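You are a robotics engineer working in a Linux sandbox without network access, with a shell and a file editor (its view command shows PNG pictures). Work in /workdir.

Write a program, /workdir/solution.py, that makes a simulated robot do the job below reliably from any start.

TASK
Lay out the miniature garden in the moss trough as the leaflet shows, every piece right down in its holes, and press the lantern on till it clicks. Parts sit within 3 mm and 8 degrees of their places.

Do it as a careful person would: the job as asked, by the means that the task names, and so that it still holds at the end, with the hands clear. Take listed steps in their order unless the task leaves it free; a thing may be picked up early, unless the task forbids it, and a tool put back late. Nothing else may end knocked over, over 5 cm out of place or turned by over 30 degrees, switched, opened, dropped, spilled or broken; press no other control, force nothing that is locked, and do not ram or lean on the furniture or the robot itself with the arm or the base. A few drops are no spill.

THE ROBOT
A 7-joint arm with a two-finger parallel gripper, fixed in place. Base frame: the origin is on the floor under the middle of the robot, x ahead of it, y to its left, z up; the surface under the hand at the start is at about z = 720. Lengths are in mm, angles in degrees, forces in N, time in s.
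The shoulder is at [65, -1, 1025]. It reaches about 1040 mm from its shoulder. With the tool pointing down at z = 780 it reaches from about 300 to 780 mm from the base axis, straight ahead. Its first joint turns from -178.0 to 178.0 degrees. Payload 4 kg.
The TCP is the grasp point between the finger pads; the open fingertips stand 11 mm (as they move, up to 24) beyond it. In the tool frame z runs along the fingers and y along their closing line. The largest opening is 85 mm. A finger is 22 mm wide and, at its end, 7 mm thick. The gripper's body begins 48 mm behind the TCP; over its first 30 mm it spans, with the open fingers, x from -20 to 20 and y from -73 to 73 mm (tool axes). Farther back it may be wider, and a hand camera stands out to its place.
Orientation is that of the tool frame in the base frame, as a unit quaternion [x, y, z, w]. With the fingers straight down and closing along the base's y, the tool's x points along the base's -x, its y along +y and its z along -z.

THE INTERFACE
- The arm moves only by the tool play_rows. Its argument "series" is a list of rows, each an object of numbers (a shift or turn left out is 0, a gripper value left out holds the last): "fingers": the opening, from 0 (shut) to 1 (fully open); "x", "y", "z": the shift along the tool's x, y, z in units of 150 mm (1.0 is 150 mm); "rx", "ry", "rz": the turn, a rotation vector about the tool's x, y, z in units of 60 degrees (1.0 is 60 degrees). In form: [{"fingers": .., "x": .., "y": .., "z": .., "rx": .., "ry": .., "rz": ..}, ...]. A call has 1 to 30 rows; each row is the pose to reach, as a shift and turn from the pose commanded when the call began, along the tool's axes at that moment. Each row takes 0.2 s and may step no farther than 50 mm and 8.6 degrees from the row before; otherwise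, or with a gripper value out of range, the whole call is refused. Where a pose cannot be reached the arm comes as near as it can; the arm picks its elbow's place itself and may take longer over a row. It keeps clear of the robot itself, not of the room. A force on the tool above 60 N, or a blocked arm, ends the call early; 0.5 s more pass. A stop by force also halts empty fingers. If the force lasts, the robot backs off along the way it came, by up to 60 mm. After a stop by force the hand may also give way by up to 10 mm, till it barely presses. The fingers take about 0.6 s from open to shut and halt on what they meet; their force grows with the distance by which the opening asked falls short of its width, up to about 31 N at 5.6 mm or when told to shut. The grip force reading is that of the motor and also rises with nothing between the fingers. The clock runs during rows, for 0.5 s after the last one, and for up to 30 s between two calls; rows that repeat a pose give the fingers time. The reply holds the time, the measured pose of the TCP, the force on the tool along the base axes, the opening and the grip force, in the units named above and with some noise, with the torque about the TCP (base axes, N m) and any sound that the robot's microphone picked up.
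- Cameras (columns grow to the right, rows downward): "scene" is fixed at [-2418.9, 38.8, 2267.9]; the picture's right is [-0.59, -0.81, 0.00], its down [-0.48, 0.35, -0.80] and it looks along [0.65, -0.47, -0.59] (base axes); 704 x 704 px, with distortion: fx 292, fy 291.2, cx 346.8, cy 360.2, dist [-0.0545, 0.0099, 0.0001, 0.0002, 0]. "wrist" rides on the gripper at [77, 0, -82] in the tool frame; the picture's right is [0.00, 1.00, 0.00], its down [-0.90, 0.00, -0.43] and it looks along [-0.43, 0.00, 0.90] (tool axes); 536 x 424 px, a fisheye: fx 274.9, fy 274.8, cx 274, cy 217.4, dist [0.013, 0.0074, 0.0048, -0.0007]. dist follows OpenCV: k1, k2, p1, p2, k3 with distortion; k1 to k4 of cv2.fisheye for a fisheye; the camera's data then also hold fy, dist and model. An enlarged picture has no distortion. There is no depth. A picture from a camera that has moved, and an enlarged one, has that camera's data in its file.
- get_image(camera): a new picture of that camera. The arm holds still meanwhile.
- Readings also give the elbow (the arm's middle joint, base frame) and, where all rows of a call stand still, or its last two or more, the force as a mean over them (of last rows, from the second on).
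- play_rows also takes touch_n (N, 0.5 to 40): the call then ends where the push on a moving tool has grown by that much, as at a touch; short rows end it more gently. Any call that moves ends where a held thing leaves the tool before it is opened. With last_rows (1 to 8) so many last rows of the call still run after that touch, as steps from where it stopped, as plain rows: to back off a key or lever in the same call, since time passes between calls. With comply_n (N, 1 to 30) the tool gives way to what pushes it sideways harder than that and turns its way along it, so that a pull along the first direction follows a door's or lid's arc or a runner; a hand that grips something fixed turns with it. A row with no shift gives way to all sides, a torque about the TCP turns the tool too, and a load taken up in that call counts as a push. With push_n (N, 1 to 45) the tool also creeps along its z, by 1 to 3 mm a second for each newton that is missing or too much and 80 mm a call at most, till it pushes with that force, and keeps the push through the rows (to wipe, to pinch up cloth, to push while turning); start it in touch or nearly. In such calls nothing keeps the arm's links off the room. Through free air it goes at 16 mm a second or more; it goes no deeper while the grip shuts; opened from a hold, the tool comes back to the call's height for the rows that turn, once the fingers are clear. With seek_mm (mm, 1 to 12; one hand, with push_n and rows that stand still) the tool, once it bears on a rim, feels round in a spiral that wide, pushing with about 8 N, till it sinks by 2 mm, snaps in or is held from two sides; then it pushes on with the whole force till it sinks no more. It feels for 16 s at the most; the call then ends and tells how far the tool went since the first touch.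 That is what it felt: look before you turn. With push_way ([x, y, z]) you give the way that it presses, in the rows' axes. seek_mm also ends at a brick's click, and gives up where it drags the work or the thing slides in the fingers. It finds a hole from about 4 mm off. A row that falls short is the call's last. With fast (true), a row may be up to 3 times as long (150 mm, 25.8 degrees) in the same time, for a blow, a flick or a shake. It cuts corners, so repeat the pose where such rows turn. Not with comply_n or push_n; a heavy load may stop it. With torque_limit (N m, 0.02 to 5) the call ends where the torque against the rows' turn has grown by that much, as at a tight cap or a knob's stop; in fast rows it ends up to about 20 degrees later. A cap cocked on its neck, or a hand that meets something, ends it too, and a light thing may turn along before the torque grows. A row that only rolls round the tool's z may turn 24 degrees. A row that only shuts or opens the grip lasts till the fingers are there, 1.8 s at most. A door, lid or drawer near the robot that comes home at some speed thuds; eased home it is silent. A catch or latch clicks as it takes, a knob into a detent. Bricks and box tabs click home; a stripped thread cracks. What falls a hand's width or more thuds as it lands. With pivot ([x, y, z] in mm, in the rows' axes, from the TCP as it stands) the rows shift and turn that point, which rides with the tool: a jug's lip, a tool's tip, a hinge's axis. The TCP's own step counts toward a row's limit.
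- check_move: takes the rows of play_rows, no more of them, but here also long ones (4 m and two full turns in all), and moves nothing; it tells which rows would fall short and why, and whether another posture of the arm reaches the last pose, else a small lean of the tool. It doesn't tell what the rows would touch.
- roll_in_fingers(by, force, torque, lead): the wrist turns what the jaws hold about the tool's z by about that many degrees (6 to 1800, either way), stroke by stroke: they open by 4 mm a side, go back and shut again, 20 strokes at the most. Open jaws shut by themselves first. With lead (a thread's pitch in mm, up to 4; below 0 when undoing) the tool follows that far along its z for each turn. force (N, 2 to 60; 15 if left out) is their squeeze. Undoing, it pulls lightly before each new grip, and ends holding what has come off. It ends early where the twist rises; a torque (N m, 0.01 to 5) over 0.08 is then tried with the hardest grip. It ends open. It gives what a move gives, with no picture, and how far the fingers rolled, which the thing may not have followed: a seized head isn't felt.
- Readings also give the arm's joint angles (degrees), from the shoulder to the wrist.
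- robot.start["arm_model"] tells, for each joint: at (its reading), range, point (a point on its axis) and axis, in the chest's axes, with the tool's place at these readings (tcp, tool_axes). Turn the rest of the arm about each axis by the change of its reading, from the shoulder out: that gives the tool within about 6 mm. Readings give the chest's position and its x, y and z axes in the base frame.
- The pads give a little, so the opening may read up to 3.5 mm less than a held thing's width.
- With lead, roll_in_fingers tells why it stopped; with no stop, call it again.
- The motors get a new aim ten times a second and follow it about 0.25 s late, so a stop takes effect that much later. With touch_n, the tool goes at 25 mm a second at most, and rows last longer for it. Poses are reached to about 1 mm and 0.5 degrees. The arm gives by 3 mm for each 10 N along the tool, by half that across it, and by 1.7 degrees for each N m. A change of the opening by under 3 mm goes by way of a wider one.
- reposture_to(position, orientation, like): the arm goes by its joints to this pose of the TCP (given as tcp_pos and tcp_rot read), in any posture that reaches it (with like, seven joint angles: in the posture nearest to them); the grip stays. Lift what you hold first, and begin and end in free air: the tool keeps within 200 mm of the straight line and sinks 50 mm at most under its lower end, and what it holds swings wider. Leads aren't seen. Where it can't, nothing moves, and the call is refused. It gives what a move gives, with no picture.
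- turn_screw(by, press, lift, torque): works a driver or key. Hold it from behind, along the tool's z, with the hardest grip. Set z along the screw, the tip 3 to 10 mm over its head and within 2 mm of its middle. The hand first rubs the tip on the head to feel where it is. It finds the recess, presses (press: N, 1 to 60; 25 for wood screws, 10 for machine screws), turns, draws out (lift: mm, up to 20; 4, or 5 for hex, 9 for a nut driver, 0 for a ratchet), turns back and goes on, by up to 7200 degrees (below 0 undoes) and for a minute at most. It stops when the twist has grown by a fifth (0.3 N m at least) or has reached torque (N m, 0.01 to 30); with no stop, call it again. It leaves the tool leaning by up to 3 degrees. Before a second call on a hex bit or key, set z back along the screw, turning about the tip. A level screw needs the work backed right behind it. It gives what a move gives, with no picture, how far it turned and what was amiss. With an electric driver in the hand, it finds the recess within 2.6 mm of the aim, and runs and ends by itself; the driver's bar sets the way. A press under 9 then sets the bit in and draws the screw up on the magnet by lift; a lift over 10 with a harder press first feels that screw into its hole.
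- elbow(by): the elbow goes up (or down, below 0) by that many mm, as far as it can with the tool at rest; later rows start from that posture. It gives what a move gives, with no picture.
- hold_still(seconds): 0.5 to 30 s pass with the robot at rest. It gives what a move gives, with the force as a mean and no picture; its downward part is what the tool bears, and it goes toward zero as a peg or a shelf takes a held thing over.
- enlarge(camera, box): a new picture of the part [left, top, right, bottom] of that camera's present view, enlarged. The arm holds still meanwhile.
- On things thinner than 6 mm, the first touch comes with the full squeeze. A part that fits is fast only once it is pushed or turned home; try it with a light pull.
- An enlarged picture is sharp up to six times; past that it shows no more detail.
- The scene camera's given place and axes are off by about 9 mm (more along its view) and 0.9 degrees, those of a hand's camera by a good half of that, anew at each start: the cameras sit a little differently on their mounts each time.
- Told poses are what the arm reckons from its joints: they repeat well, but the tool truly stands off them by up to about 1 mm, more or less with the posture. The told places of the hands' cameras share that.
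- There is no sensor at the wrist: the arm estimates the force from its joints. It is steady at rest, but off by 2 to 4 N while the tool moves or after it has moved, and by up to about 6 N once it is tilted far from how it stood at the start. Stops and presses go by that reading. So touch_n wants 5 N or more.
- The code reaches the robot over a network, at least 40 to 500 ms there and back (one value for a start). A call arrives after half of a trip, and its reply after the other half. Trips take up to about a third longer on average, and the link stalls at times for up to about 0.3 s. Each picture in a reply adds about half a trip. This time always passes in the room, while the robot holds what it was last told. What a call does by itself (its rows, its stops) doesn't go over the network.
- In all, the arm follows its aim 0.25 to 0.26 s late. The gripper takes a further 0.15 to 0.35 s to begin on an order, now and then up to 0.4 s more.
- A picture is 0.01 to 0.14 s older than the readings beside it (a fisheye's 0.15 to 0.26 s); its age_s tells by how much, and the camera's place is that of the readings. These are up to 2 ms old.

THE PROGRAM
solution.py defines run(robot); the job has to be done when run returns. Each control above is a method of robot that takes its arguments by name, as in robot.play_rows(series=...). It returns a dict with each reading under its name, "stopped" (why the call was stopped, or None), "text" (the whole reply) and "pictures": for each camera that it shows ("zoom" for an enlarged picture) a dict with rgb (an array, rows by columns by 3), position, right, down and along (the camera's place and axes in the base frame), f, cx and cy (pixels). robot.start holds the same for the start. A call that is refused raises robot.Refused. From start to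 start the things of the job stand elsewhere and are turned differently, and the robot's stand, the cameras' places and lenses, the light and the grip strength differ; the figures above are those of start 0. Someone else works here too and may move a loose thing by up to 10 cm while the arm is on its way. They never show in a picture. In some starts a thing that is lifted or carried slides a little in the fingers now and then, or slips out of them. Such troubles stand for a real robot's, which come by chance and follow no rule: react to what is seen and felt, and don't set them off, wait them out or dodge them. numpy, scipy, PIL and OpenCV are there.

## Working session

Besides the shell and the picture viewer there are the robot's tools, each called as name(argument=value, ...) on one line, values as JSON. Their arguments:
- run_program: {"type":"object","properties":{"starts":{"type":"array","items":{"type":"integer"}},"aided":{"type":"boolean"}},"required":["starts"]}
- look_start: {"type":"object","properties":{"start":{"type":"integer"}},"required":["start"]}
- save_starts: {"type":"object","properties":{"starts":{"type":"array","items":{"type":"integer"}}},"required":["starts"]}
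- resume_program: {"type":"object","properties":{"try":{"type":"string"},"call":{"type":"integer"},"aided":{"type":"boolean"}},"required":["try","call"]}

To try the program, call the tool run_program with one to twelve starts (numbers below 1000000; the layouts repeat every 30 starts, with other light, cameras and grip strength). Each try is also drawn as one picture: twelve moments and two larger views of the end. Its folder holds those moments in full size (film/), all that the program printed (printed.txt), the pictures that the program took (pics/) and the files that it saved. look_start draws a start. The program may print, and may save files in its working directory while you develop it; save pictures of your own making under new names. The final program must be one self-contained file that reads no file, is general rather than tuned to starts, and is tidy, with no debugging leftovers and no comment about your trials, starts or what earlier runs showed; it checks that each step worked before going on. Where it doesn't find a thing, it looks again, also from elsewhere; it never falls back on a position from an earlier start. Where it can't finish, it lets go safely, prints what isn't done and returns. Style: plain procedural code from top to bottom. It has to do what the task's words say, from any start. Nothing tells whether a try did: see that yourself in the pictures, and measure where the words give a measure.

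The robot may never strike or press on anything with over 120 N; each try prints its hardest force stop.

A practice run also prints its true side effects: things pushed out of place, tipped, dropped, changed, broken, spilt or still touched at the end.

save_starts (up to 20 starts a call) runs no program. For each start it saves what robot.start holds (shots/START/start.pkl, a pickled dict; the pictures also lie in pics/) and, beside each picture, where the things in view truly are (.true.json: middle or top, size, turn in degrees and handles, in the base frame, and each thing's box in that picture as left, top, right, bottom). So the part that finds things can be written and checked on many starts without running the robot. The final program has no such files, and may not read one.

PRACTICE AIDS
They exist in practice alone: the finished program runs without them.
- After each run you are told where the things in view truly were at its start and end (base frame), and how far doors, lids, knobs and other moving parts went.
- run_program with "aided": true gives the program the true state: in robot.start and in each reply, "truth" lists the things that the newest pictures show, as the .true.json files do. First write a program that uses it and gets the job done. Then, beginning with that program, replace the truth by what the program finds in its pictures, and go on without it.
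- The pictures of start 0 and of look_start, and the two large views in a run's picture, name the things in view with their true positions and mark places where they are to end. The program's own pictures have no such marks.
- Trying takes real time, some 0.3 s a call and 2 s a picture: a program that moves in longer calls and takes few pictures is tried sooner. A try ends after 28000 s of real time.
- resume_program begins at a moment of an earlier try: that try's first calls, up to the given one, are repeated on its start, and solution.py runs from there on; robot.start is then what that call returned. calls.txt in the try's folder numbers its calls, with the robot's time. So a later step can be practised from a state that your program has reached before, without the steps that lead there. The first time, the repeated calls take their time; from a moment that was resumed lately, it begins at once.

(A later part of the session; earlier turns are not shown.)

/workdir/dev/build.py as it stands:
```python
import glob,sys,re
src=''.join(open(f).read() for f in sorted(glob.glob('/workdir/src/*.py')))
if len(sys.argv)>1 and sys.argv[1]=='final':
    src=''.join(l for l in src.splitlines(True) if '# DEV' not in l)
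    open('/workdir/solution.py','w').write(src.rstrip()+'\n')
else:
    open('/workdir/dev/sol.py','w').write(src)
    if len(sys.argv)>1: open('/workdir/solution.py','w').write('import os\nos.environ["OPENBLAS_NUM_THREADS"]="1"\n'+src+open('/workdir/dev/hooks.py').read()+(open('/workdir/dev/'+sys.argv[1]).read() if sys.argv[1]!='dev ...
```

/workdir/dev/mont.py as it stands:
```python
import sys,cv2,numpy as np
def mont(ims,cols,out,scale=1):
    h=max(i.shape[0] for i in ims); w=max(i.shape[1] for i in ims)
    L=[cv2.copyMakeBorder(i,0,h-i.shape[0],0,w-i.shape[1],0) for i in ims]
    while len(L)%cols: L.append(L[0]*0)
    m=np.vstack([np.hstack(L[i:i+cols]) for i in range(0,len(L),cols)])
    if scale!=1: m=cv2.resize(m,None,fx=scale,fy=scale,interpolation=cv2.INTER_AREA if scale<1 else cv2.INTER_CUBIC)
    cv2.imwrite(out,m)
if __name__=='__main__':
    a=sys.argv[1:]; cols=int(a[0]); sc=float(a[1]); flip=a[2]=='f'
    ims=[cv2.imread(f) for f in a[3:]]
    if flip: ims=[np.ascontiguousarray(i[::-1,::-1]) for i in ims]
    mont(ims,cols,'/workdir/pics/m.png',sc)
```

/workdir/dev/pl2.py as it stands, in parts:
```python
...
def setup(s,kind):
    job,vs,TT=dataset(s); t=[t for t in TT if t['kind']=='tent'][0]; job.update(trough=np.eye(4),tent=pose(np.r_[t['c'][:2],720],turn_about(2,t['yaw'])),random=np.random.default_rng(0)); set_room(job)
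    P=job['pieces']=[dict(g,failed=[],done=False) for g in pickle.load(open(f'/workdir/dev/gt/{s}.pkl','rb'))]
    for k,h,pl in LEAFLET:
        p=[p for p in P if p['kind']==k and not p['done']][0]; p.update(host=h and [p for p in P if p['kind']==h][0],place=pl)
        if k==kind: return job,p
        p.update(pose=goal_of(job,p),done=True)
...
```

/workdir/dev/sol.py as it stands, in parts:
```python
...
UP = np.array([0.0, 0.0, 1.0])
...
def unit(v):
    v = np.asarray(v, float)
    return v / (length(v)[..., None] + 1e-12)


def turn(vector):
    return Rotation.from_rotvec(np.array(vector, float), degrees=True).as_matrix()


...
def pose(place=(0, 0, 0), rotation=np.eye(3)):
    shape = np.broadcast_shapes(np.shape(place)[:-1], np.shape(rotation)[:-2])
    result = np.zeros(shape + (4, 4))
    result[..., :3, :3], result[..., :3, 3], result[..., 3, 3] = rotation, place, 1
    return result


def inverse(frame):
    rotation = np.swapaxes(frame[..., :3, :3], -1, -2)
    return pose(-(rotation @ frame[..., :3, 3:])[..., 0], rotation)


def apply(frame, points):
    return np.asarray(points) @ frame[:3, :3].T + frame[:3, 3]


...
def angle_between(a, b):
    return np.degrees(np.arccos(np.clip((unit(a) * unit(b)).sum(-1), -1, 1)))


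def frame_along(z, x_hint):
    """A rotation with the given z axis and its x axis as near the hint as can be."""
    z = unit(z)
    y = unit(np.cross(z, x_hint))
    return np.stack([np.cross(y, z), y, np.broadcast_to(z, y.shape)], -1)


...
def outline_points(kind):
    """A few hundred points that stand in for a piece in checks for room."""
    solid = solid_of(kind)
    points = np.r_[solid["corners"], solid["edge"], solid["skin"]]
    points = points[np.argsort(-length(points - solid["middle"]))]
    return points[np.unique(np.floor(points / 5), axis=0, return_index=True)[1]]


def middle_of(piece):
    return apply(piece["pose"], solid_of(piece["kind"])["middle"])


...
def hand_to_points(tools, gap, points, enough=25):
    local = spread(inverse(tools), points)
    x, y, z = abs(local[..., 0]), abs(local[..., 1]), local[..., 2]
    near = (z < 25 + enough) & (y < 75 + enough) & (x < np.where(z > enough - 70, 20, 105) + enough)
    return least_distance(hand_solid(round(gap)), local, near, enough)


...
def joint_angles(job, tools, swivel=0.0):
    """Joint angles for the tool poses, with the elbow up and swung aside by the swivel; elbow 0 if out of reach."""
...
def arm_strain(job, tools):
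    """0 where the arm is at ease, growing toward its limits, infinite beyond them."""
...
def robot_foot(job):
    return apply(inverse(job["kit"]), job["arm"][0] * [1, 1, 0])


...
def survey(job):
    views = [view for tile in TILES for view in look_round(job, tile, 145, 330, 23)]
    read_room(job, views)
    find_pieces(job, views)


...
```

View /workdir/runs/013_start3/film.png

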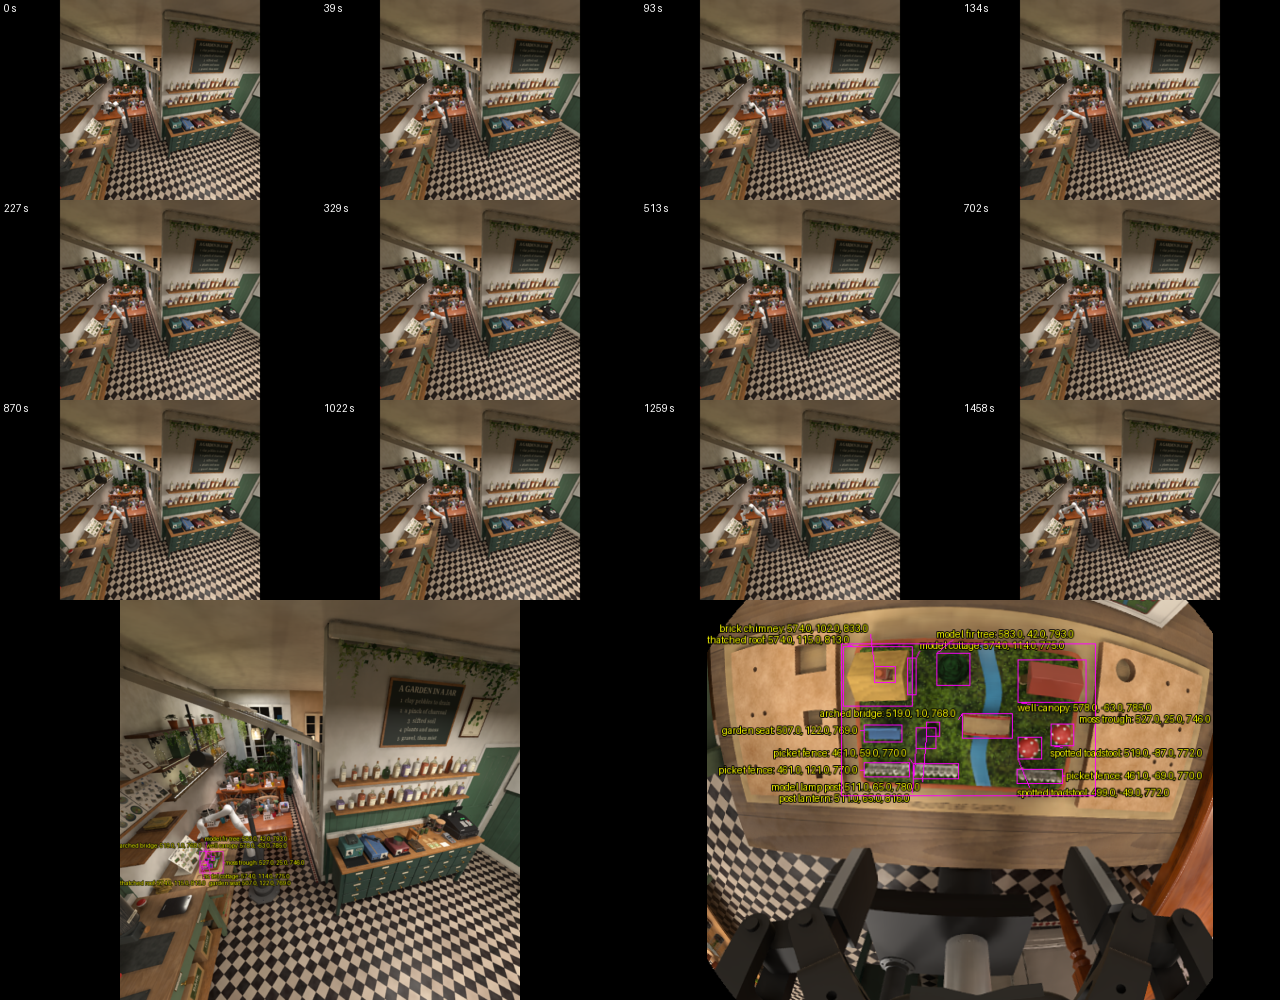

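```bash
cd /workdir; awk '/c149 /{f=1} f{print} /c262 /{exit}' runs/013_start14/log.txt | grep -v "CHECK\|elbow\|  now" | cut -c1-200 | head -60
```

```text
[ 232 c149 v43] untangle False True [61.4, 53.9, -13.2, 84.6, -57.4, 32.4, 154.7] [[  86.   77.   -0.   15.  -11.   86. -110.]]
[ 245 c154 v44]    close loose 0.84 0.79 tight 0.85 0.79 (([-0.3,  1. , -0.1]), ([-1.8,  0.1, -1.3])) (([-0.2,  0.4, -0.1]), ([ 0.4, -0.1,  0.3]))
[ 252 c157 v44]    grip 56.2 56.0 43.1 [-0.8, -1.9, 1.0]
[ 254 c158 v44] untangle False False [90.5, 79.1, 29.2, 17.3, -39.9, 83.8, -105.3] [[ 62.  68.   0.  27.  -4.  99. -17.]]
[ 254 c168 v44] untangle True False [90.5, 79.1, 29.2, 17.3, -39.9, 83.8, -105.3] [[ 62.  68.   0.  27.  -4.  99. -17.]]
[ 276 c174 v45]    close loose 0.90 0.81 tight 0.79 0.54 (([0.3, 0.5, 4.5]), ([-0.7,  7.8, -0.7])) (([0.4, 0.1, 0.3]), ([ 0.1, -1.3,  0. ]))
[ 276 c174 v45]    in hand at [-91.  45. 839.] tilt 8 err [ 0.8 -1.3 -0.6] true tilt 7
[ 276 c174 v45]    SLID [4.5 7.9] [0.3 0.5 4.5] 0.90 0.81
[ 276 c174 v45]    target [0.2 0.5 0.2] -0.15 0.68 333
[ 276 c174 v45] SETBACK roof it has shifted too far in the fingers
[ 276 c174 v45]   aside tilt 8 total 1.1 pick 0.0 own 0.0 leave 0.1 stop 1.0 w 56 lean 15 -> 4 [-285.  -89.  749.] tilt 27 short 0
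[ 284 c177 v46]    close loose 0.93 0.76 tight 0.93 0.76 (([ 0.1, -0. ,  0.1]), ([0.2, 0.5, 0. ])) (([ 0., -0.,  0.]), ([ 0.1,  0.2, -0. ]))
[ 284 c177 v46]    in hand at [-285.  -80.  788.] tilt 27 err [-0.6  0.9 -1.1] true tilt 27
[ 288 c179 v46]    lower [ 0.2 -0.4 -0.1] [-0.4, -3.6, 0.9] False False
[ 292 c187 v46] untangle False True [74.1, 56.9, -28.7, 58.8, 22.7, 73.2, 125.5] [[  75.   38.    0.   85.  -27.   49. -103.]]
[ 315 c197 v49] inspect roof True 0.92 0.64 at [-284.  -90.  763.] tilt 0 err [ 0.2 -0.3 -0.4] true tilt 0
[ 315 c197 v49] plan roof tilt 0 total 1.2 pick 0.2 own 0.8 leave 0.3 stop 0.0 w 52 lean 0 -> 0 final short 0
[ 324 c201 v50]    close loose 0.91 0.68 tight 0.92 0.68 (([-0.4,  0.1, -0. ]), ([ 0. ,  0.2, -0.1])) (([-0.2,  0.1, -0.2]), ([ 0. ,  0.4, -0.1]))
[ 332 c204 v50]    grip 51.8 52.0 42.1 [0.9, -1.7, 1.2]
[ 336 c212 v50] untangle False True [95.8, 54.3, 17.9, 71.2, -17.4, 57.1, -121.0] [[65. 51. -0. 62.  0. 66. 70.]]
[ 346 c216 v51]    close loose 0.70 0.68 tight 0.70 0.67 (([-0.4,  0.1,  0.2]), ([-0.8, -0.1, -0.2])) (([-0.1,  0.1,  0. ]), ([-0.7,  0.1, -0.2]))
[ 346 c216 v51]    in hand at [-91.  46. 843.] tilt 1 err [ 0.1  0.2 -0.2] true tilt 1
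[ 346 c216 v51]    target [-0.1  0.6  0.2] -0.19 0.73 262
[ 349 c218 v52]    close loose 0.74 0.69 tight 0.74 0.68 (([-0.2, -0. ,  0.1]), ([ 0.2, -0.1,  0.2])) (([-0.1, -0. , -0. ]), ([0.2, 0.2, 0.2]))
[ 349 c218 v52]    in hand at [-89.  46. 826.] tilt 0 err [ 0.5  0.3 -0.7] true tilt 0
[ 349 c218 v52]    target [0.2 0.6 0.2] -0.28 0.76 226
[ 354 c220 v52]    lower [-0.2  0.2 -0.4] [0.7, -3.3, 3.1] False False
[ 370 c231 v55] inspect roof True 0.93 0.69 at [-90.  47. 813.] tilt 0 err [-0.1 -0.1 -0.4] true tilt 0
[ 370 c231 v55] PLACED roof [-0.2  0.8 -0.2] 0.51
[ 387 c241 v58] inspect chimney True 0.75 0.69 at [-215.  -85.  751.] tilt 1 err [-0.4 -0.3 -0.2] true tilt 0
[ 387 c241 v58] plan chimney tilt 1 total 1.0 pick 0.0 own 0.5 leave 0.5 stop 0.0 w 10 lean 1 -> 0 final short 0
[ 396 c244 v59]    close loose 0.81 0.75 tight 0.82 0.76 (([ 0.5,  0.4, -0.3]), ([-0.8,  2.3, -0. ])) (([-0.1,  0. , -0.1]), ([0.4, 0.6, 0.1]))
[ 402 c247 v59]    grip 10.1 10.0 42.7 [0.7, -2.6, 0.7]
[ 408 c251 v60]    close loose 0.57 0.72 tight 0.57 0.69 (([-0.2,  0. , -0. ]), ([ 1.1,  0.2, -0.1])) (([-0.1, -0. , -0.1]), ([ 0.6,  0.2, -0.1]))
[ 408 c251 v60]    in hand at [-77.  46. 876.] tilt 1 err [-0.4 -0.1  0.4] true tilt 2
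[ 408 c251 v60]    target [-0.6  0.4  0.2] -0.32 0.75 407
[ 410 c253 v61]    close loose 0.59 0.70 tight 0.59 0.69 (([-0.3,  0. ,  0.2]), ([ 0.2, -0. ,  0.3])) (([-0.1,  0. , -0. ]), ([ 0.1, -0. , -0. ]))
[ 410 c253 v61]    in hand at [-78.  45. 857.] tilt 0 err [-0.5 -0.   0.6] true tilt 1
[ 410 c253 v61]    target [-0.5  0.1  0.1] -0.31 0.74 336
[ 417 c255 v61]    lower [0.  0.2 2.6] [1.1, -1.0, 2.0] True False
[ 418 c256 v61]    lower [0.  0.3 2.5] [1.0, -0.6, 6.6] False False
[ 436 c267 v64] inspect chimney True 0.74 0.68 at [-77.  47. 833.] tilt 1 err [-0.1 -0.1 -0.2] true tilt 0
[ 436 c267 v64] PLACED chimney [-0.4  0.7  2. ] 1.37
[ 454 c277 v67] inspect well True 0.91 0.67 at [321. 180. 736.] tilt 89 err [ 0.1  0.5 -0. ] true tilt 90
[ 454 c277 v67] plan well tilt 89 total 13.3 pick 0.1 own 0.5 leave 0.1 stop 12.6 w 32 lean 9 -> 8 [286.   5. 760.] tilt 90 short 0
[ 468 c281 v68]    close loose 0.80 0.68 tight 0.81 0.68 (([-0.8,  0.1,  1.7]), ([-0.5,  2.1,  0.3])) (([0.1, 0. , 0.2]), ([-0. , -0.3,  0.2]))
[ 475 c284 v68]    grip 31.3 32.0 42.6 [1.9, -1.5, 0.2]
[ 482 c288 v69]    close loose 0.70 0.74 tight 0.67 0.68 (([-1. ,  0.3,  1.7]), ([-0.2, -0.2, -0.2])) (([0. , 0.2, 0.2]), ([-0. , -0.5,  0. ]))
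[ 482 c288 v69]    in hand at [272.   4. 780.] tilt 90 err [ 0.5  0.2 -1.5] true tilt 91
[ 485 c290 v69]    lower [-0.5  0.3  0.1] [-1.4, -3.3, -0.1] False False
[ 504 c302 v72] inspect well True 0.71 0.67 at [270.   5. 760.] tilt 89 err [-0.5  0.  -0.4] true tilt 90
[ 504 c302 v72] plan well tilt 89 total 6.5 pick 2.6 own 2.0 leave 1.8 stop 0.0 w 32 lean 52 -> 37 final short 0
[ 511 c305 v73]    close loose 0.74 0.66 tight 0.75 0.66 (([-0.9,  0.3,  1.5]), ([ 0. , -4.1,  0. ])) (([-0.1,  0.2,  0.1]), ([-0. ,  0.2,  0. ]))
[ 519 c308 v73]    grip 31.3 32.0 42.9 [0.4, -0.9, 2.6]
[ 530 c313 v74]    close loose 0.34 0.77 tight 0.32 0.71 (([-0.9,  0.3,  2. ]), ([-0. ,  1.8, -0.1])) (([0.2, 0.2, 0.3]), ([-0.1,  0.4,  0.1]))
[ 530 c313 v74]    in hand at [ 86.  49. 798.] tilt 2 err [-2.3  0.3 -0.1] true tilt 1
[ 530 c313 v74]    target [ 0.2 -0.3  0. ] -0.21 0.68 57
[ 532 c315 v75]    close loose 0.36 0.79 tight 0.36 0.79 (([ 0. , -0.1, -0.1]), ([-0.3, -0.2, -0.3])) (([-0., -0., -0.]), ([ 0. , -0.4, -0.1]))
[ 532 c315 v75]    in hand at [ 88.  49. 782.] tilt 1 err [-2.3 -0.7 -0.5] true tilt 1
[ 532 c315 v75]    target [ 2.3 -0.1  0.5] -0.09 0.78 181
```

```bash
cd /workdir; awk '/c315 /{f=1} f{print} /c400 /{exit}' runs/013_start14/log.txt | grep -v "CHECK\|elbow\|  now" | cut -c1-190 | head -48; sed -n '346,352p' runs/013_start14/replies.txt | cut -c1-420
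```

```text
[ 532 c315 v75]    close loose 0.36 0.79 tight 0.36 0.79 (([ 0. , -0.1, -0.1]), ([-0.3, -0.2, -0.3])) (([-0., -0., -0.]), ([ 0. , -0.4, -0.1]))
[ 532 c315 v75]    in hand at [ 88.  49. 782.] tilt 1 err [-2.3 -0.7 -0.5] true tilt 1
[ 532 c315 v75]    target [ 2.3 -0.1  0.5] -0.09 0.78 181
[ 536 c317 v75]    lower [-0.2  0.5 13.2] [-1.5, -4.1, -2.1] True False
[ 538 c318 v75]    lower [-0.1  0.5 13.2] [-1.8, -4.9, -3.1] True False
[ 544 c319 v75]    seek [-3.3 -1.1 -0.7] [-1.6, -1.6, 0.5] stopped in row 8: it sank and bears again, or is held from two sides; the commanded pose is now the measured one
[ 563 c331 v78] inspect well True 0.68 0.86 at [ 89.  49. 765.] tilt 0 err [-0.7 -0.   0.4] true tilt 0
[ 563 c331 v78] PLACED well [ 0.9 -0.8  0.5] 0.15
[ 585 c342 v81] inspect canopy True 0.73 0.71 at [  86. -144.  747.] tilt 90 err [-0.7  0.2 -0.5] true tilt 90
[ 585 c342 v81] plan canopy tilt 90 total 15.1 pick 2.9 own 2.1 leave 0.1 stop 9.9 w 56 lean 15 -> 0 [-319.  -80.  747.] tilt 75 short 0
[ 585 c348 v81] untangle False True [30.2, 33.2, 6.3, 101.9, -31.9, 61.3, -97.9] [[ 36.  33.  -0. 113. -23.  40. 124.]]
[ 600 c351 v81]    HEARD  thud
[ 600 c352 v82]    close loose 0.72 0.70 tight 0.72 0.70 (([-0.3,  0.2, -0.2]), ([-0.4,  0.3, -0.2])) (([-0.3,  0.2, -0.2]), ([-0.3,  0.2, -0.2]))
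[ 607 c355 v82]    grip 56.2 55.8 42.7 [-1.4, -3.2, -1.1]
[ 616 c360 v83]    close loose 0.67 0.72 tight 0.69 0.72 (([-0. ,  0.2,  0.4]), ([-0.3, -0.2, -0. ])) (([0.1, 0.1, 0.2]), ([-0.3, -0.3,  0.1]))
[ 616 c360 v83]    in hand at [-285.  -81.  780.] tilt 75 err [ 0.1  0.1 -0.5] true tilt 75
[ 620 c362 v83]    lower [-0.2  0.5  0.2] [-1.2, -3.8, -1.5] False False
[ 636 c373 v86] inspect canopy True 0.77 0.67 at [-286.  -80.  756.] tilt 75 err [-0.1  0.4 -0.1] true tilt 75
[ 636 c373 v86] plan canopy tilt 75 total 3.9 pick 1.2 own 0.5 leave 2.2 stop 0.0 w 56 lean 37 -> 38 final short 0
[ 652 c382 v87]    close loose 0.74 0.79 tight 0.74 0.78 (([-0.7,  0.3,  1.1]), ([0.4, 0.4, 0.1])) (([-0.2,  0.1,  0.2]), ([0.6, 0.5, 0.3]))
[ 660 c385 v87]    grip 56.2 56.0 42.5 [-1.5, -2.3, -2.2]
[ 670 c390 v88]    close loose 0.83 0.84 tight 0.79 0.53 (([3. , 0.4, 2.2]), ([0.7, 3.1, 0.3])) (([0.2, 0. , 0.2]), ([ 0.3, -2.4, -0.1]))
[ 670 c390 v88]    in hand at [ 88.  53. 819.] tilt 3 err [0.9 0.5 0.3] true tilt 1
[ 670 c390 v88]    SLID [3.8 3.2] [3.  0.4 2.2] 0.83 0.84
[ 670 c390 v88]    target [ 0.5 -0.3  0. ] -0.01 0.83 206
[ 672 c392 v89]    close loose 0.85 0.86 tight 0.85 0.86 (([-0. , -0.1,  0.1]), ([-0.3,  0.1, -0.5])) (([ 0.1,  0. , -0. ]), ([ 0. ,  0.1, -0.2]))
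[ 672 c392 v89]    in hand at [ 89.  51. 802.] tilt 0 err [0.3 0.8 0. ] true tilt 2
[ 672 c392 v89]    target [ 0.7 -0.2 -0. ] 0.06 0.82 208
[ 676 c394 v89]    lower [-0.1 -0.6 12.9] [1.6, -2.0, 0.1] True False
[ 678 c395 v89]    lower [-0.6 -0.8 13. ] [1.2, -2.0, 1.2] True False
[ 684 c396 v89]    seek [ 1.  -0.2  0.6] [-0.7, -0.7, 0.4] stopped in row 8: it sank and bears again, or is held from two sides; the commanded pose is now the measured one
[ 707 c408 v92] inspect canopy True 0.75 0.73 at [ 89.  50. 785.] tilt 0 err [0.1 0.1 0.2] true tilt 0
[ 707 c408 v92] PLACED canopy [ 0.9  0.  -0.1] 0.07
[ 726 c418 v95] inspect bridge True 0.38 0.69 at [411.  92. 741.] tilt 35 err [ 0.1 -0.2 -0.3] true tilt 35
[ 726 c418 v95] plan bridge tilt 35 total 11.1 pick 1.1 own 4.1 leave 2.4 stop 3.5 w 56 lean 14 -> 30 final short 7
[ 731 c421 v96]    close loose 0.28 0.73 tight 0.29 0.72 (([-0.6,  0.3,  0.5]), ([ 0.9, -0.5,  0.5])) (([-0.2,  0.2,  0. ]), ([-0. ,  0.5, -0.1]))
[ 738 c424 v96]    grip 56.2 56.0 42.5 [-1.2, -3.3, -1.1]
[ 745 c428 v97]    close loose 0.31 0.77 tight 0.31 0.76 (([-0.3,  0.2,  0.5]), ([ 1.1, -3.5,  0.6])) (([0.1, 0.1, 0. ]), ([ 0.3, -3.6, -0.1]))
[ 745 c428 v97]    in hand at [ 25. -10. 802.] tilt 3 err [ 0.3 -0.1  1.1] true tilt 2
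[ 745 c428 v97]    target [ 0.5 -0.2  0.1] 0.05 0.82 281
[ 747 c430 v98]    close loose 0.29 0.77 tight 0.28 0.76 (([-0.5, -0. ,  0.4]), ([-0. , -0.3,  0.1])) (([-0.1, -0. , -0. ]), ([-0. , -0.2,  0.1]))
[ 747 c430 v98]    in hand at [ 24.  -8. 783.] tilt 1 err [ 0.7 -0.   0.9] true tilt 1
[ 747 c430 v98]    target [ 0.4 -0.1 -0. ] -0.03 0.83 286
[ 751 c432 v98]    lower [ 0.5 -0.4 -0.8] [2.2, -1.2, -0.4] False False
[ 771 c443 v101] inspect bridge True 0.24 0.75 at [ 24.  -8. 768.] tilt 0 err [-0.6  0.  -0.2] true tilt 0
[ 771 c443 v101] PLACED bridge [0.5 0.1 0.4] 0.57
[ 791 c453 v104] inspect fir True 0.67 0.72 at [-329.  197.  734.] tilt 104 err [ 0.4  0.2 -0.4] true tilt 104
[ 791 c453 v104] plan fir tilt 104 total 16.2 pick 1.0 own 0.8 leave 0.8 stop 13.7 w 36 lean 31 -> 31 [-315. -110.  769.] tilt 104 short 0
346 check_move {} 30 would fall short: row 21, 22, 23, 24, 25, 26, 27, 28, 29, 30 (row 21: joint 6, 7 at its end (1 is at the shoulder); short by 1.0 mm and 56.0 degrees; another posture of the arm reaches the last pose)
347 check_move {} 30 would fall short: row 21, 22, 23, 24, 25, 26, 27, 28, 29, 30 (row 21: joint 7 at its end (1 is at the shoulder); short by 0.0 mm and 61.0 degrees; another posture of the arm reaches the last pose)
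348 check_move {} 22 every row is in reach
349 play_rows {} 23 t: 595.4 | tcp_pos: [389.8, 335.1, 919.4] | tcp_rot: [0.922, 0.387, 0.0, -0.001] | force: [-0.4, -1.3, -1.3] | mean force: [-0.4, -1.39, -0.4] | ft_torque: [0.29, 0.05, 0.12] | finger_gap: 85.0 | gripper_force: 0.1 | joint angles: [34.0, 30.1, -17.1, 92.4, 9.8, 59.0, -8.5] | elbow: [237.0, 111.9, 1390.0] | joints allow a turn about the tool's z of: [230.0, -230.0] | chest position: [0.0, -0.0, 102
350 check_move {} 19 every row is in reach
351 play_rows {} 17 t: 599.9 | tcp_pos: [325.5, 288.7, 814.9] | tcp_rot: [0.337, 0.932, 0.045, -0.124] | force: [-0.4, -3.4, -0.3] | mean force: [-0.45, -3.19, -0.38] | ft_torque: [0.44, -0.05, 0.12] | finger_gap: 85.0 | gripper_force: 0.1 | joint angles: [4.3, 43.8, -47.5, 112.1, 25.0, 39.8, 77.2] | elbow: [347.9, 13.9, 1332.1] | joints allow a turn about the tool's z of: [340.0, -140.0] | chest position: [0.0, -0.0
352 enlarge {'camera': 'wrist', 'box': [181, 135, 373, 328]} 0 2.54 times; it has an f, cx and cy of its own
```

```bash
cd /workdir; awk '/PLACED toadstool/{n++} n>=2{print} /PLACED seat/{exit}' runs/013_start16/log.txt | grep -v "CHECK\|elbow\|  now" | cut -c1-190 | head -40; sed -n '540,546p' runs/013_start16/replies.txt | cut -c1-420
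```

```text
[ 856 c524 v135] PLACED toadstool [-0.1 -0.1  0.7] 0.07
[ 870 c533 v138] inspect seat True 0.75 0.78 at [-163.  -66.  738.] tilt 84 err [-0.1 -0.2 -0.4] true tilt 84
[ 870 c533 v138] plan seat tilt 84 total 26.4 pick 2.2 own 1.6 leave 0.4 stop 22.2 w 40 lean 2 -> 1 [-285.  -61.  749.] tilt 83 short 0
[ 881 c539 v139]    close loose 0.79 0.81 tight 0.79 0.80 (([-0.4,  0.2,  0.4]), ([ 0.2, -0.9,  0. ])) (([-0.1,  0.2,  0. ]), ([ 0.2, -0.2,  0. ]))
[ 888 c542 v139]    grip 40.0 40.0 22.0 [-1.0, 1.7, 0.3]
[ 895 c545 v139]    STOPPED stopped in row 17: the held thing left the tool; the commanded pose is now the measured one
[ 895 c545 v139] SETBACK seat the arm stopped short (stopped in row 17: the held thing left the tool; the commanded pose is now the measured one)
[ 905 c554 v142]   spot seat [-286.  -93.  755.] (5029, 3134, 0.78, 0.73)
[ 921 c564 v145] inspect seat True 0.82 0.79 at [-281.  -84.  752.] tilt 84 err [-0.3 -0.3 -0.4] true tilt 84
[ 921 c564 v145] plan seat tilt 84 total 16.3 pick 1.9 own 1.2 leave 1.7 stop 11.5 w 40 lean 39 -> 45 [-320.   15.  732.] tilt 0 short 0
[ 927 c567 v146]    close loose 0.76 0.78 tight 0.71 0.78 (([-0.5, -0.2,  1.1]), ([-0. ,  0.1,  0.1])) (([-0.1, -0.2,  0.1]), ([-0. , -0.2, -0. ]))
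[ 934 c570 v146]    grip 40.0 40.0 21.7 [0.2, 0.9, 4.9]
[ 942 c574 v147]    close loose 0.54 0.82 tight 0.53 0.81 (([-0.4,  0.2,  0.3]), ([ 0.7, -1.9,  1.3])) (([-0.1,  0. , -0. ]), ([-0.3, -1.6,  0.5]))
[ 942 c574 v147]    in hand at [-321.   15.  785.] tilt 1 err [0.1 0.1 0.9] true tilt 2
[ 942 c574 v147]    target [ 1.3  2.2 -0.1] 0.19 0.53 35
[ 944 c576 v148]    close loose 0.53 0.80 tight 0.53 0.79 (([-0.1,  0.2, -0.1]), ([ 1.1, -0.4,  0.8])) (([-0.1,  0. , -0.1]), ([ 0. , -0.3,  0. ]))
[ 944 c576 v148]    in hand at [-319.   17.  767.] tilt 0 err [ 0.6 -0.7  0.1] true tilt 1
[ 944 c576 v148]    target [0.2 0.4 0.1] -0.18 0.49 33
[ 949 c578 v148]    lower [-0.3 -0.   0.9] [0.4, -0.7, 4.9] True True
[ 970 c591 v151] inspect seat True 0.72 0.74 at [-320.   15.  751.] tilt 0 err [-0.3  0.1 -0.4] true tilt 0
[ 970 c591 v151] plan seat tilt 0 total 6.4 pick 1.2 own 2.0 leave 1.3 stop 2.0 w 16 lean 15 -> 15 final short 4
[ 979 c595 v152]    close loose 0.84 0.84 tight 0.84 0.84 (([-0. ,  0.3, -0.3]), ([ 0.1, -0. ,  0.1])) (([-0.1,  0.3, -0.1]), ([ 0.2, -0. ,  0.1]))
[ 986 c598 v152]    grip 16.1 16.0 21.7 [0.2, 1.2, 2.7]
[ 990 c604 v152] untangle False True [73.2, 80.6, -51.6, 17.9, 39.3, 78.4, 49.8] [[  77.   61.    0.   48.   13.   79. -125.]]
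[ 999 c608 v153]    close loose 0.84 0.66 tight 0.82 0.63 (([-0.3, -0.5,  2. ]), ([ 0.6, -2.6,  1.9])) (([0.2, 0.1, 0.1]), ([ 1. , -0.6,  0.1]))
[ 999 c608 v153]    in hand at [-98. -20. 803.] tilt 1 err [ 0.2 -0.1  2.9] true tilt 4
[ 999 c608 v153]    target [ 0.1  0.3 -0. ] 0.05 0.83 328
[1001 c610 v154]    close loose 0.87 0.76 tight 0.82 0.69 (([-0.8, -0.1,  2.1]), ([ 0.2, -2.7,  0.2])) (([ 0. , -0.1,  0.1]), ([ 0.2, -0.6,  0.2]))
[1001 c610 v154]    in hand at [-98. -20. 783.] tilt 2 err [0.3 0.  0.8] true tilt 3
[1001 c610 v154]    target [-0.   0.1  0. ] 0.15 0.82 310
[1005 c612 v154]    lower [ 0.2 -0.1  0. ] [-1.0, 2.2, 0.3] False True
[1021 c623 v157] inspect seat True 0.79 0.79 at [-98. -20. 769.] tilt 0 err [-0.3 -0.1 -0.1] true tilt 0
[1021 c623 v157] PLACED seat [-0.4  0.2  0.2] 0.55
540 play_rows {} 1 t: 883.1 | tcp_pos: [193.0, 600.7, 812.6] | tcp_rot: [0.918, -0.396, 0.011, 0.01] | force: [-1.4, 1.1, 0.9] | mean force: [-1.21, 1.2, 0.75] | ft_torque: [0.01, -0.16, 0.09] | finger_gap: 53.3 | gripper_force: 0.1 | joint angles: [82.1, 54.8, 9.4, 63.1, -7.4, 64.0, -119.9] | elbow: [113.0, 339.9, 1267.0] | joints allow a turn about the tool's z of: [70.0, -330.0] | chest position: [-0.0, 0.0, 1024.
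541 play_rows {'touch_n': 7} 14 t: 886.5 | tcp_pos: [193.9, 598.9, 757.3] | tcp_rot: [0.916, -0.4, 0.015, 0.007] | force: [-0.8, 1.6, 0.2] | mean force: [-1.19, 1.58, 0.32] | ft_torque: [-0.16, 0.09, 0.03] | finger_gap: 53.3 | gripper_force: 0.0 | joint angles: [82.4, 58.8, 9.5, 65.5, -7.9, 57.5, -120.2] | elbow: [113.0, 357.0, 1241.9] | joints allow a turn about the tool's z of: [80.0, -330.0] | chest position: [-0.
542 play_rows {} 1 t: 888.2 | tcp_pos: [193.9, 599.0, 757.7] | tcp_rot: [0.916, -0.4, 0.015, 0.007] | force: [-1.0, 1.7, 0.3] | mean force: [-0.81, 1.52, 0.2] | ft_torque: [-0.2, 0.01, -0.03] | finger_gap: 40.0 | gripper_force: 22.0 | joint angles: [82.4, 58.8, 9.5, 65.5, -7.9, 57.5, -120.2] | elbow: [113.0, 357.0, 1241.9] | joints allow a turn about the tool's z of: [80.0, -330.0] | chest position: [-0.0, 0.0, 1024.
543 play_rows {} 6 t: 890.1 | tcp_pos: [194.2, 599.3, 777.0] | tcp_rot: [0.916, -0.4, 0.011, 0.008] | force: [-0.5, 1.2, -0.2] | mean force: [-0.78, 0.96, -0.15] | ft_torque: [-0.09, -0.06, 0.05] | finger_gap: 40.0 | gripper_force: 21.8 | joint angles: [82.0, 57.2, 9.4, 65.0, -8.0, 59.5, -119.9] | elbow: [113.9, 350.1, 1252.1] | joints allow a turn about the tool's z of: [80.0, -330.0] | chest position: [-0.0, 0.0, 1
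544 check_move {} 17 every row is in reach
545 play_rows {} 17 t: 894.8 | tcp_pos: [96.7, 676.2, 793.8] | tcp_rot: [0.924, 0.383, 0.003, -0.001] | force: [-0.6, 2.0, 1.8] | mean force: [-0.86, 1.7, 1.32] | ft_torque: [-0.19, -0.03, 0.04] | finger_gap: 0.0 | gripper_force: 17.8 | joint angles: [83.7, 64.8, -9.7, 44.9, 9.7, 70.6, -46.1] | elbow: [107.0, 376.9, 1205.0] | joints allow a turn about the tool's z of: [140.0, -240.0] | chest position: [-0.0, 0.0, 102
546 check_move {} 9 every row is in reach
```

```bash
cd /workdir/dev; cat moved.py | head -40; python3 moved.py ../runs/013_start14 ../runs/013_start16 ../runs/013_start3 ../runs/013_start13 2>&1 | cut -c1-200 | head -40; grep "toadstool" ../runs/013_start14/log.txt | cut -c1-180
```

```text
from data import *
for d in sys.argv[1:]:
    seen={}
    for f in sorted(glob.glob(d+'/views/*.pkl')):
        v=pickle.load(open(f,'rb'))
        if v.get('held'): seen[v['held']['kind']]=None
        for t in v['truth'] or []:
            k=NAMES.get(t['name'],t['name']); L=seen.setdefault(k,[])
            if L is None: continue
            c=np.array(t['centre'])
            if all(length(c-o)>4 for o in L):
                if len(L)>={'fence':3,'toadstool':2}.get(k,1): print(d,f[-7:],k,[o.tolist() for o in L],'->',c,t.get('tilt'))
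                L.append(c)
../runs/013_start14 022.pkl plant guide card [[746.0, -287.0, 829.0]] -> [1064.   44.  829.] 0
../runs/013_start14 082.pkl toadstool [[496.0, 88.0, 742.0], [366.0, 271.0, 752.0]] -> [386. 276. 739.] 73
../runs/013_start16 140.pkl seat [[193.0, 600.0, 738.0]] -> [ 96. 670. 752.] 84
../runs/013_start13 022.pkl plant guide card [[711.0, -252.0, 829.0]] -> [1028.   79.  829.] 0
[ 133 c97 v31]   spot toadstool [ 362. -165.  755.] (1695, 1440, 0.66, 0.7)
[ 133 c97 v31]   spot toadstool [ 140. -129.  764.] (1741, 1445, 0.7, 0.68)
[1080 c608 v136] inspect toadstool True 0.63 0.73 at [ 364. -165.  742.] tilt 0 err [ 0.5 -0.   0.3] true tilt 0
[1080 c608 v136] plan toadstool tilt 0 total 0.1 pick 0.0 own 0.0 leave 0.0 stop 0.0 w 24 lean 0 -> 0 final short 0
[1126 c634 v142] inspect toadstool True 0.65 0.77 at [112.  -8. 773.] tilt 0 err [-0.5 -0.1  0.4] true tilt 0
[1126 c634 v142] PLACED toadstool [ 0.2 -0.3  0.5] 0.14
[1142 c644 v145] inspect toadstool True 0.69 0.74 at [ 153. -109.  739.] tilt 73 err [0.4 0.1 0.1] true tilt 73
[1142 c644 v145] SETBACK toadstool there is no room to grip it
[1170 c656 v148] inspect toadstool True 0.67 0.75 at [ 153. -109.  740.] tilt 73 err [ 0.2 -0.   0.4] true tilt 73
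[1170 c656 v148] SETBACK toadstool there is no room to grip it
[1193 c668 v152] inspect toadstool True 0.69 0.77 at [ 153. -110.  739.] tilt 73 err [ 0.  -0.2  0.2] true tilt 73
[1193 c668 v152] SETBACK toadstool there is no room to grip it
[1216 c678 v155] inspect toadstool True 0.69 0.76 at [ 153. -110.  739.] tilt 73 err [ 0.1 -0.3  0.3] true tilt 73
[1216 c678 v155] SETBACK toadstool there is no room to grip it
[1240 c688 v158] inspect toadstool True 0.69 0.75 at [ 153. -110.  739.] tilt 73 err [ 0.4 -0.2  0.3] true tilt 73
[1240 c688 v158] plan toadstool tilt 73 total 20.1 pick 3.0 own 6.4 leave 0.4 stop 10.3 w 23 lean 20 -> 12 [249.   5. 747.] tilt 73 short 0 MAKESHIFT inf
[1303 c714 v163] inspect toadstool True 0.68 0.76 at [270.   5. 753.] tilt 73 err [-0.1  0.5  0.2] true tilt 73
[1303 c714 v163] plan toadstool tilt 73 total 4.3 pick 1.9 own 1.6 leave 0.8 stop 0.0 w 24 lean 43 -> 30 final short 0
[1372 c752 v169] inspect toadstool True 0.64 0.81 at [ 74. -28. 773.] tilt 0 err [-0.5 -0.1  0.6] true tilt 0
[1372 c752 v169] PLACED toadstool [0.  0.1 0.8] 0.16
[1690 c922 v211] FINAL toadstool True 0.68 0.77 [ 0.3 -0.   0. ] 0.32
[1690 c922 v211] FINAL toadstool True 0.68 0.77 [0.1 0.4 0.5] 0.24
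```

```bash
cd /workdir/dev; python3 build.py; cat data.py | head -50; cat > t20.py <<'E'
from data import *
d='../runs/013_start14'
for n in (79,80,81,82):
    v=pickle.load(open(d+'/views/%03d.pkl'%n,'rb'))
    T=[p for p in v['pieces'] if p['kind']=='toadstool']
    print(n,v['tool'][:3,3].round(),v['tool'][:3,1].round(2),v['tool'][:3,2].round(2),v['gap'],[(middle_of(p).round(),angle_between(p['pose'][:3,2],UP).round(), hand_to_points(v['tool'][None],v['gap'],apply(p['pose'],outline_points('toadstool')),60)) for p in T if p['pose'] is not None])
    print('   ',[(apply(inverse(v['kit']),t['centre']).round(),t.get('tilt')) for t in v['truth'] if 'toad' in t['name']])
E
python3 t20.py; sed -n '340,343p' ../runs/013_start14/replies.txt | cut -c1-330;  sed -n '351p' ../runs/013_start14/replies.txt | cut -c400-900
```

```text
import os; os.environ["OPENBLAS_NUM_THREADS"]="1"
import sys,pickle,glob,time; sys.path.insert(0,'/workdir/dev')
import sol; from sol import *
from mont import mont
np.set_printoptions(suppress=True,linewidth=200,precision=2)
sol.log=lambda *a:None
NAMES={'model cottage':'cottage','thatched roof':'roof','brick chimney':'chimney','post lantern':'lantern','model lamp post':'post','model fir tree':'fir','spotted toadstool':'toadstool','stone well':'well','well canopy':'canopy','arched bridge':'bridge','garden seat':'seat','picket fence':'fence','miniature garden leaflet':'tent'}
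def load_view(d,i):
    v=pickle.load(open(f'{d}/views/{i:03d}.pkl','rb')); v['rgb']=cv2.imdecode(v['rgb'],1); return v
def truths(vs,kit):
    out={}
    yaw=turn_vector(kit[:3,:3])[2]
    for v in vs:
        for t in v['truth'] or []:
            if t['name'] in NAMES:
                c=apply(inverse(kit),t['centre']); k=NAMES[t['name']]
                if not any(o['kind']==k and length(o['c']-c)<6 for o in out.values()): out[len(out)]=dict(kind=k,c=c,yaw=wrapped(t['yaw']-yaw),tilt=t.get('tilt',0),z=t.get('foot_top_z'))
    return list(out.values())
def rundir(s): return sorted(d for d in glob.glob(f'/workdir/runs/*_start{s}') if os.path.exists(d+'/survey.pkl'))[-1]
def dataset(s):
    d=rundir(s); ids,job=pickle.load(open(d+'/survey.pkl','rb')); vs=[load_view(d,i) for i in ids]
    cal=[load_view(d,i) for i in range(2,ids[0])]
    for v in cal:
        v['tool']=inverse(job['kit'])@v['kit']@v['tool']; v['camera']=v['tool']@job['mount']
    job.update(pieces=[],held=None,cal=cal); return job,vs,truths(vs,job['kit'])
def bgr(v): return np.ascontiguousarray(v['rgb'][...,::-1])
def overlay(im,v,solid,T,col=(0,255,0),r=14):
    idx,_=visible_edges(solid,apply(inverse(T),v['camera'][:3,3]))
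    for u in project(v,apply(T,solid['edge'][idx])):
        if abs(u).max()<5000: cv2.circle(im,tuple((u*16).astype(int)),r,col,-1,16,4)
    return im
79 [ 110. -102.  878.] [ 0.67  0.67 -0.33] [ 0.   -0.44 -0.9 ] 85.0 [(array([ 364., -165.,  742.]), np.float64(0.0), array([60.], dtype=float32)), (array([ 142., -128.,  752.]), np.float64(1.0), array([60.], dtype=float32))]
    [(array([ 363., -165.,  742.]), 0), (array([ 142., -127.,  752.]), 0)]
80 [  70. -162.  884.] [-0.7   0.71  0.02] [ 0.27  0.29 -0.92] 85.0 [(array([ 364., -165.,  742.]), np.float64(0.0), array([60.], dtype=float32)), (array([ 142., -128.,  752.]), np.float64(1.0), array([60.], dtype=float32))]
    [(array([ 363., -165.,  742.]), 0), (array([ 142., -127.,  752.]), 0)]
81 [ 125. -117.  878.] [-0.66 -0.66  0.36] [-0.45 -0.03 -0.89] 85.0 [(array([ 364., -165.,  742.]), np.float64(0.0), array([60.], dtype=float32)), (array([ 142., -128.,  752.]), np.float64(1.0), array([60.], dtype=float32))]
    [(array([ 363., -165.,  742.]), 0), (array([ 142., -127.,  752.]), 0)]
82 [ 101. -143.  815.] [-0.09  1.   -0.  ] [-0.26 -0.02 -0.97] 85.0 [(array([ 364., -165.,  742.]), np.float64(0.0), array([60.], dtype=float32)), (array([ 142., -128.,  752.]), np.float64(1.0), array([30.88], dtype=float32))]
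    [(array([ 363., -165.,  742.]), 0), (array([ 153., -109.,  739.]), 73)]
340 play_rows {} 23 t: 579.4 | tcp_pos: [328.6, 293.2, 881.6] | tcp_rot: [0.912, 0.304, -0.059, -0.27] | force: [-1.2, -3.1, -2.5] | ft_torque: [0.54, -0.05, -0.09] | finger_gap: 85.0 | gripper_force: 0.1 | joint angles: [-0.9, 32.8, -33.7, 114.7, -22.7, 40.8, 26.0] | elbow: [285.0, -9.9, 1380.9] | joints allow a turn about the 
341 play_rows {} 23 t: 584.8 | tcp_pos: [361.3, 290.1, 878.0] | tcp_rot: [-0.67, 0.706, 0.231, -0.024] | force: [-1.4, -3.0, -2.4] | mean force: [-1.06, -3.19, -1.42] | ft_torque: [0.47, 0.19, -0.13] | finger_gap: 85.0 | gripper_force: 0.1 | joint angles: [30.2, 33.2, 6.3, 101.9, -31.9, 61.3, -97.9] | elbow: [262.9, 112.0, 1375.
342 enlarge {'camera': 'wrist', 'box': [178, 56, 369, 258]} 0 2.30 times; it has an f, cx and cy of its own
343 check_move {} 30 would fall short: row 21, 22, 23, 24, 25, 26, 27, 28, 29, 30 (row 21: joint 6, 7 at its end (1 is at the shoulder); short by 2.0 mm and 50.0 degrees; another posture of the arm reaches the last pose)
 position: [0.0, -0.0, 1024.7] | chest axes: [[1.0, 0.0, 0.0], [0.0, 1.0, 0.0], [0.0, 0.0, 1.0]] | heard: thud
```

```bash
cd /workdir/dev; cat pl.py pl2.py; grep -n "^8 \|^start 8\|== 8" -A17 ../survey.txt | head -30; ls gt
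```

```text
from data import *
for s in [int(a) for a in sys.argv[1:] if a.isdigit()]:
    L=[]; sol.log=lambda *a:L.append(' '.join(map(str,a)))
    job,vs,TT=dataset(s); t=[t for t in TT if t['kind']=='tent'][0]; job.update(trough=np.eye(4),tent=pose(np.r_[t['c'][:2],720],turn_about(2,t['yaw'])),random=np.random.default_rng(0)); set_room(job)
    P=job['pieces']=[dict(g,failed=[],done=False) for g in pickle.load(open(f'/workdir/dev/gt/{s}.pkl','rb'))]; T0=time.process_time()
    for k,h,pl in LEAFLET:
        p=[p for p in P if p['kind']==k and not p['done']][0]; p.update(host=h and [p for p in P if p['kind']==h][0],place=pl)
        for n in range(4):
            t0=time.process_time()
            try: m=plan_move(job,p); msg=L[-1]; c=m['cost']
            except Setback as e: msg='FAIL FAIL %s %s %s'%(k,e,p['tilt']); c=99; m=None
            if c>6 or n or 'v' in sys.argv: print(s,'  '*n,'%.1fs'%(time.process_time()-t0),msg[5:],middle_of(p)[:2].round(),flush=True)
            if m is None or m['final']: break
            p['pose']=shifted(m['end'],-m['short']*UP)
        p.update(pose=goal_of(job,p),done=True)
from data import *
def setup(s,kind):
    job,vs,TT=dataset(s); t=[t for t in TT if t['kind']=='tent'][0]; job.update(trough=np.eye(4),tent=pose(np.r_[t['c'][:2],720],turn_about(2,t['yaw'])),random=np.random.default_rng(0)); set_room(job)
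    P=job['pieces']=[dict(g,failed=[],done=False) for g in pickle.load(open(f'/workdir/dev/gt/{s}.pkl','rb'))]
    for k,h,pl in LEAFLET:
        p=[p for p in P if p['kind']==k and not p['done']][0]; p.update(host=h and [p for p in P if p['kind']==h][0],place=pl)
        if k==kind: return job,p
        p.update(pose=goal_of(job,p),done=True)
if __name__=='__main__':
  for s,k in [(5,'bridge'),(3,'bridge'),(6,'seat'),(9,'seat')]:
    job,p=setup(s,k); g=usual_grips(k); g=g[g['width']>30]
    lean=np.degrees(np.arctan2(-g['tool'][:,1,2],-g['tool'][:,2,2])).round()
    S=hole_stops(k,goal_of(job,p),True)+spare_stops(job,p); flat={}
    def show(c): return ' '.join('%d:%.0f'%(l,c[lean==l].min()) for l in np.unique(lean) if np.isfinite(c[lean==l].min()) and abs(l)<95 and abs(l)>10)
    for st in S:
        c=leave_costs(job,p,st,g)[0]+g['cost']
        if st['depth']: print(s,k,st['final'],round(st['short']),show(c))
        else: key=round(st['frames'][0][2,1],1); flat[key]=np.minimum(flat.get(key,np.inf),c)
    for key in flat: print('   flat',key,show(flat[key]))
131:===== 8 [529.7, -65.5, 991.8] [0.0, 1.0, 0.0, 0.0] [20.7, 29.2, 45.7, 85.6, -21.3, 74.1, -152.8] scene [-1456.5  2040.3  2021.1]
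132-   arched bridge {'centre': [419.0, -179.0, 738.0], 'size': [56.0, 24.0, 35.0], 'yaw': 101.0, 'tilt': 0, 'foot_top_z': [720.0, 755.0]}
133-   brick chimney {'centre': [492.0, 390.0, 751.0], 'size': [10.0, 10.0, 42.0], 'yaw': -90.0, 'tilt': 0, 'foot_top_z': [730.0, 772.0]}
134-   garden seat {'centre': [759.0, 457.0, 728.0], 'size': [40.0, 16.0, 38.0], 'yaw': -126.0, 'tilt': 84, 'foot_top_z': [718.0, 738.0]}
135-   model cottage {'centre': [515.0, 614.0, 751.0], 'size': [50.0, 40.0, 54.0], 'yaw': 163.0, 'tilt': 16, 'foot_top_z': [720.0, 783.0]}
136-   model fir tree {'centre': [609.0, 588.0, 763.0], 'size': [36.0, 36.0, 86.0], 'yaw': -71.0, 'tilt': 0, 'foot_top_z': [720.0, 806.0]}
137-   model lamp post {'centre': [409.0, 510.0, 750.0], 'size': [16.0, 16.0, 60.0], 'yaw': -90.0, 'tilt': 0, 'foot_top_z': [720.0, 779.0]}
138-   moss trough {'centre': [577.0, 175.0, 746.0], 'size': [278.0, 188.0, 32.0], 'yaw': -90.0, 'tilt': 0, 'foot_top_z': [730.0, 762.0]}
139-   picket fence {'centre': [487.0, -145.0, 752.0], 'size': [54.0, 9.0, 40.0], 'yaw': -90.0, 'tilt': 0, 'foot_top_z': [732.0, 772.0]}
140-   picket fence {'centre': [487.0, -47.0, 752.0], 'size': [54.0, 9.0, 40.0], 'yaw': -90.0, 'tilt': 0, 'foot_top_z': [732.0, 772.0]}
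141-   picket fence {'centre': [542.0, -145.0, 752.0], 'size': [54.0, 9.0, 40.0], 'yaw': -90.0, 'tilt': 0, 'foot_top_z': [732.0, 772.0]}
142-   post lantern {'centre': [505.0, 509.0, 758.0], 'size': [19.0, 19.0, 28.0], 'yaw': -108.0, 'tilt': 0, 'foot_top_z': [744.0, 772.0]}
143-   spotted toadstool {'centre': [438.0, -38.0, 752.0], 'size': [25.0, 25.0, 44.0], 'yaw': -128.0, 'tilt': 0, 'foot_top_z': [730.0, 774.0]}
144-   spotted toadstool {'centre': [519.0, -216.0, 752.0], 'size': [25.0, 25.0, 44.0], 'yaw': -118.0, 'tilt': 0, 'foot_top_z': [730.0, 774.0]}
145-   stone well {'centre': [413.0, -114.0, 736.0], 'size': [32.0, 32.0, 32.0], 'yaw': -37.0, 'tilt': 0, 'foot_top_z': [720.0, 752.0]}
146-   thatched roof {'centre': [413.0, 386.0, 740.0], 'size': [56.0, 52.0, 38.0], 'yaw': -156.0, 'tilt': 3, 'foot_top_z': [719.0, 761.0]}
147-   well canopy {'centre': [735.0, -198.0, 755.0], 'size': [56.0, 34.0, 71.0], 'yaw': -100.0, 'tilt': 0, 'foot_top_z': [720.0, 791.0]}
148-===== 9 [50.7, 456.8, 1026.9] [-0.001, 1.0, 0.0, 0.0] [91.1, 21.3, 0.2, 83.5, -0.1, 75.2, 89.2] scene [ 219.8  643.7 1435.6]
0.pkl
1.pkl
10.pkl
11.pkl
12.pkl
2.pkl
3.pkl
4.pkl
5.pkl
6.pkl
7.pkl
8.pkl
9.pkl
```

```bash
cd /workdir/dev; cat > t21.py <<'E'
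from pl2 import *
job,p=setup(8,'seat'); print(p['pose'].round(2), middle_of(p), job['arm'], apply(job['kit'],middle_of(p)))
out=unit((middle_of(p)-robot_foot(job))*[1,1,0]); print('out',out)
for lean in range(0,60,5):
    z=turn(unit(np.cross(-UP,out))*lean)@-UP
    t=pose(middle_of(p)-12*z,frame_along(z,out))[None]; print(lean,joint_angles(job,t).round(),arm_strain(job,t))
import re
R=[]
for l in open('../survey.txt'):
    if l.startswith('====='): s=int(l.split()[1])
    elif 'trough' not in l and '{' in l:
        d=eval(l[l.index('{'):]); R.append((round(float(np.hypot(d['centre'][0]-65,d['centre'][1]))),s,l[:l.index('{')].strip(),d['tilt']))
print(len(R),sorted(R)[::-1][:25]); print(sorted(R)[:12])
E
python3 t21.py
```

```text
[[   0.81    0.06    0.59 -293.27]
 [  -0.59    0.09    0.8   166.46]
 [  -0.01   -0.99    0.11  725.82]
 [   0.      0.      0.      1.  ]] [-282.11  181.68  727.93] (array([  59.9,   -0.2, 1024.9]), np.float64(420.7331814820409), np.float64(314.48780580493104), np.float64(309.50003231017604)) [758.79 457.3  727.29]
out [-0.55  0.84  0.  ]
0 [[33. 88.  0.  0. -0. 92.  0.]] [inf]
5 [[33. 88.  0.  0. -0. 86.  0.]] [inf]
10 [[33. 89.  0.  0. -0. 81.  0.]] [inf]
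15 [[33. 89.  0.  0. -0. 76.  0.]] [inf]
20 [[33. 82.  0. 19. -0. 59.  0.]] [0.5]
25 [[33. 75. -0. 36.  0. 44. -0.]] [0.]
30 [[33. 72. -0. 47.  0. 31. -0.]] [0.]
35 [[33. 70. -0. 56. -0. 20.  0.]] [0.41]
40 [[33. 68. -0. 63.  0.  9. -0.]] [0.6]
45 [[  33.   68.    0.   68. -180.    1.  180.]] [0.6]
50 [[  33.   69.   -0.   73.  180.   11. -180.]] [0.6]
55 [[  33.   70.   -0.   76.  180.   21. -180.]] [0.6]Traceback (most recent call last):
  File "/workdir/dev/t21.py", line 12, in <module>
    d=eval(l[l.index('{'):]); R.append((round(float(np.hypot(d['centre'][0]-65,d['centre'][1]))),s,l[:l.index('{')].strip(),d['tilt']))
                                                                                                                            ~^^^^^^^^
KeyError: 'tilt'
```

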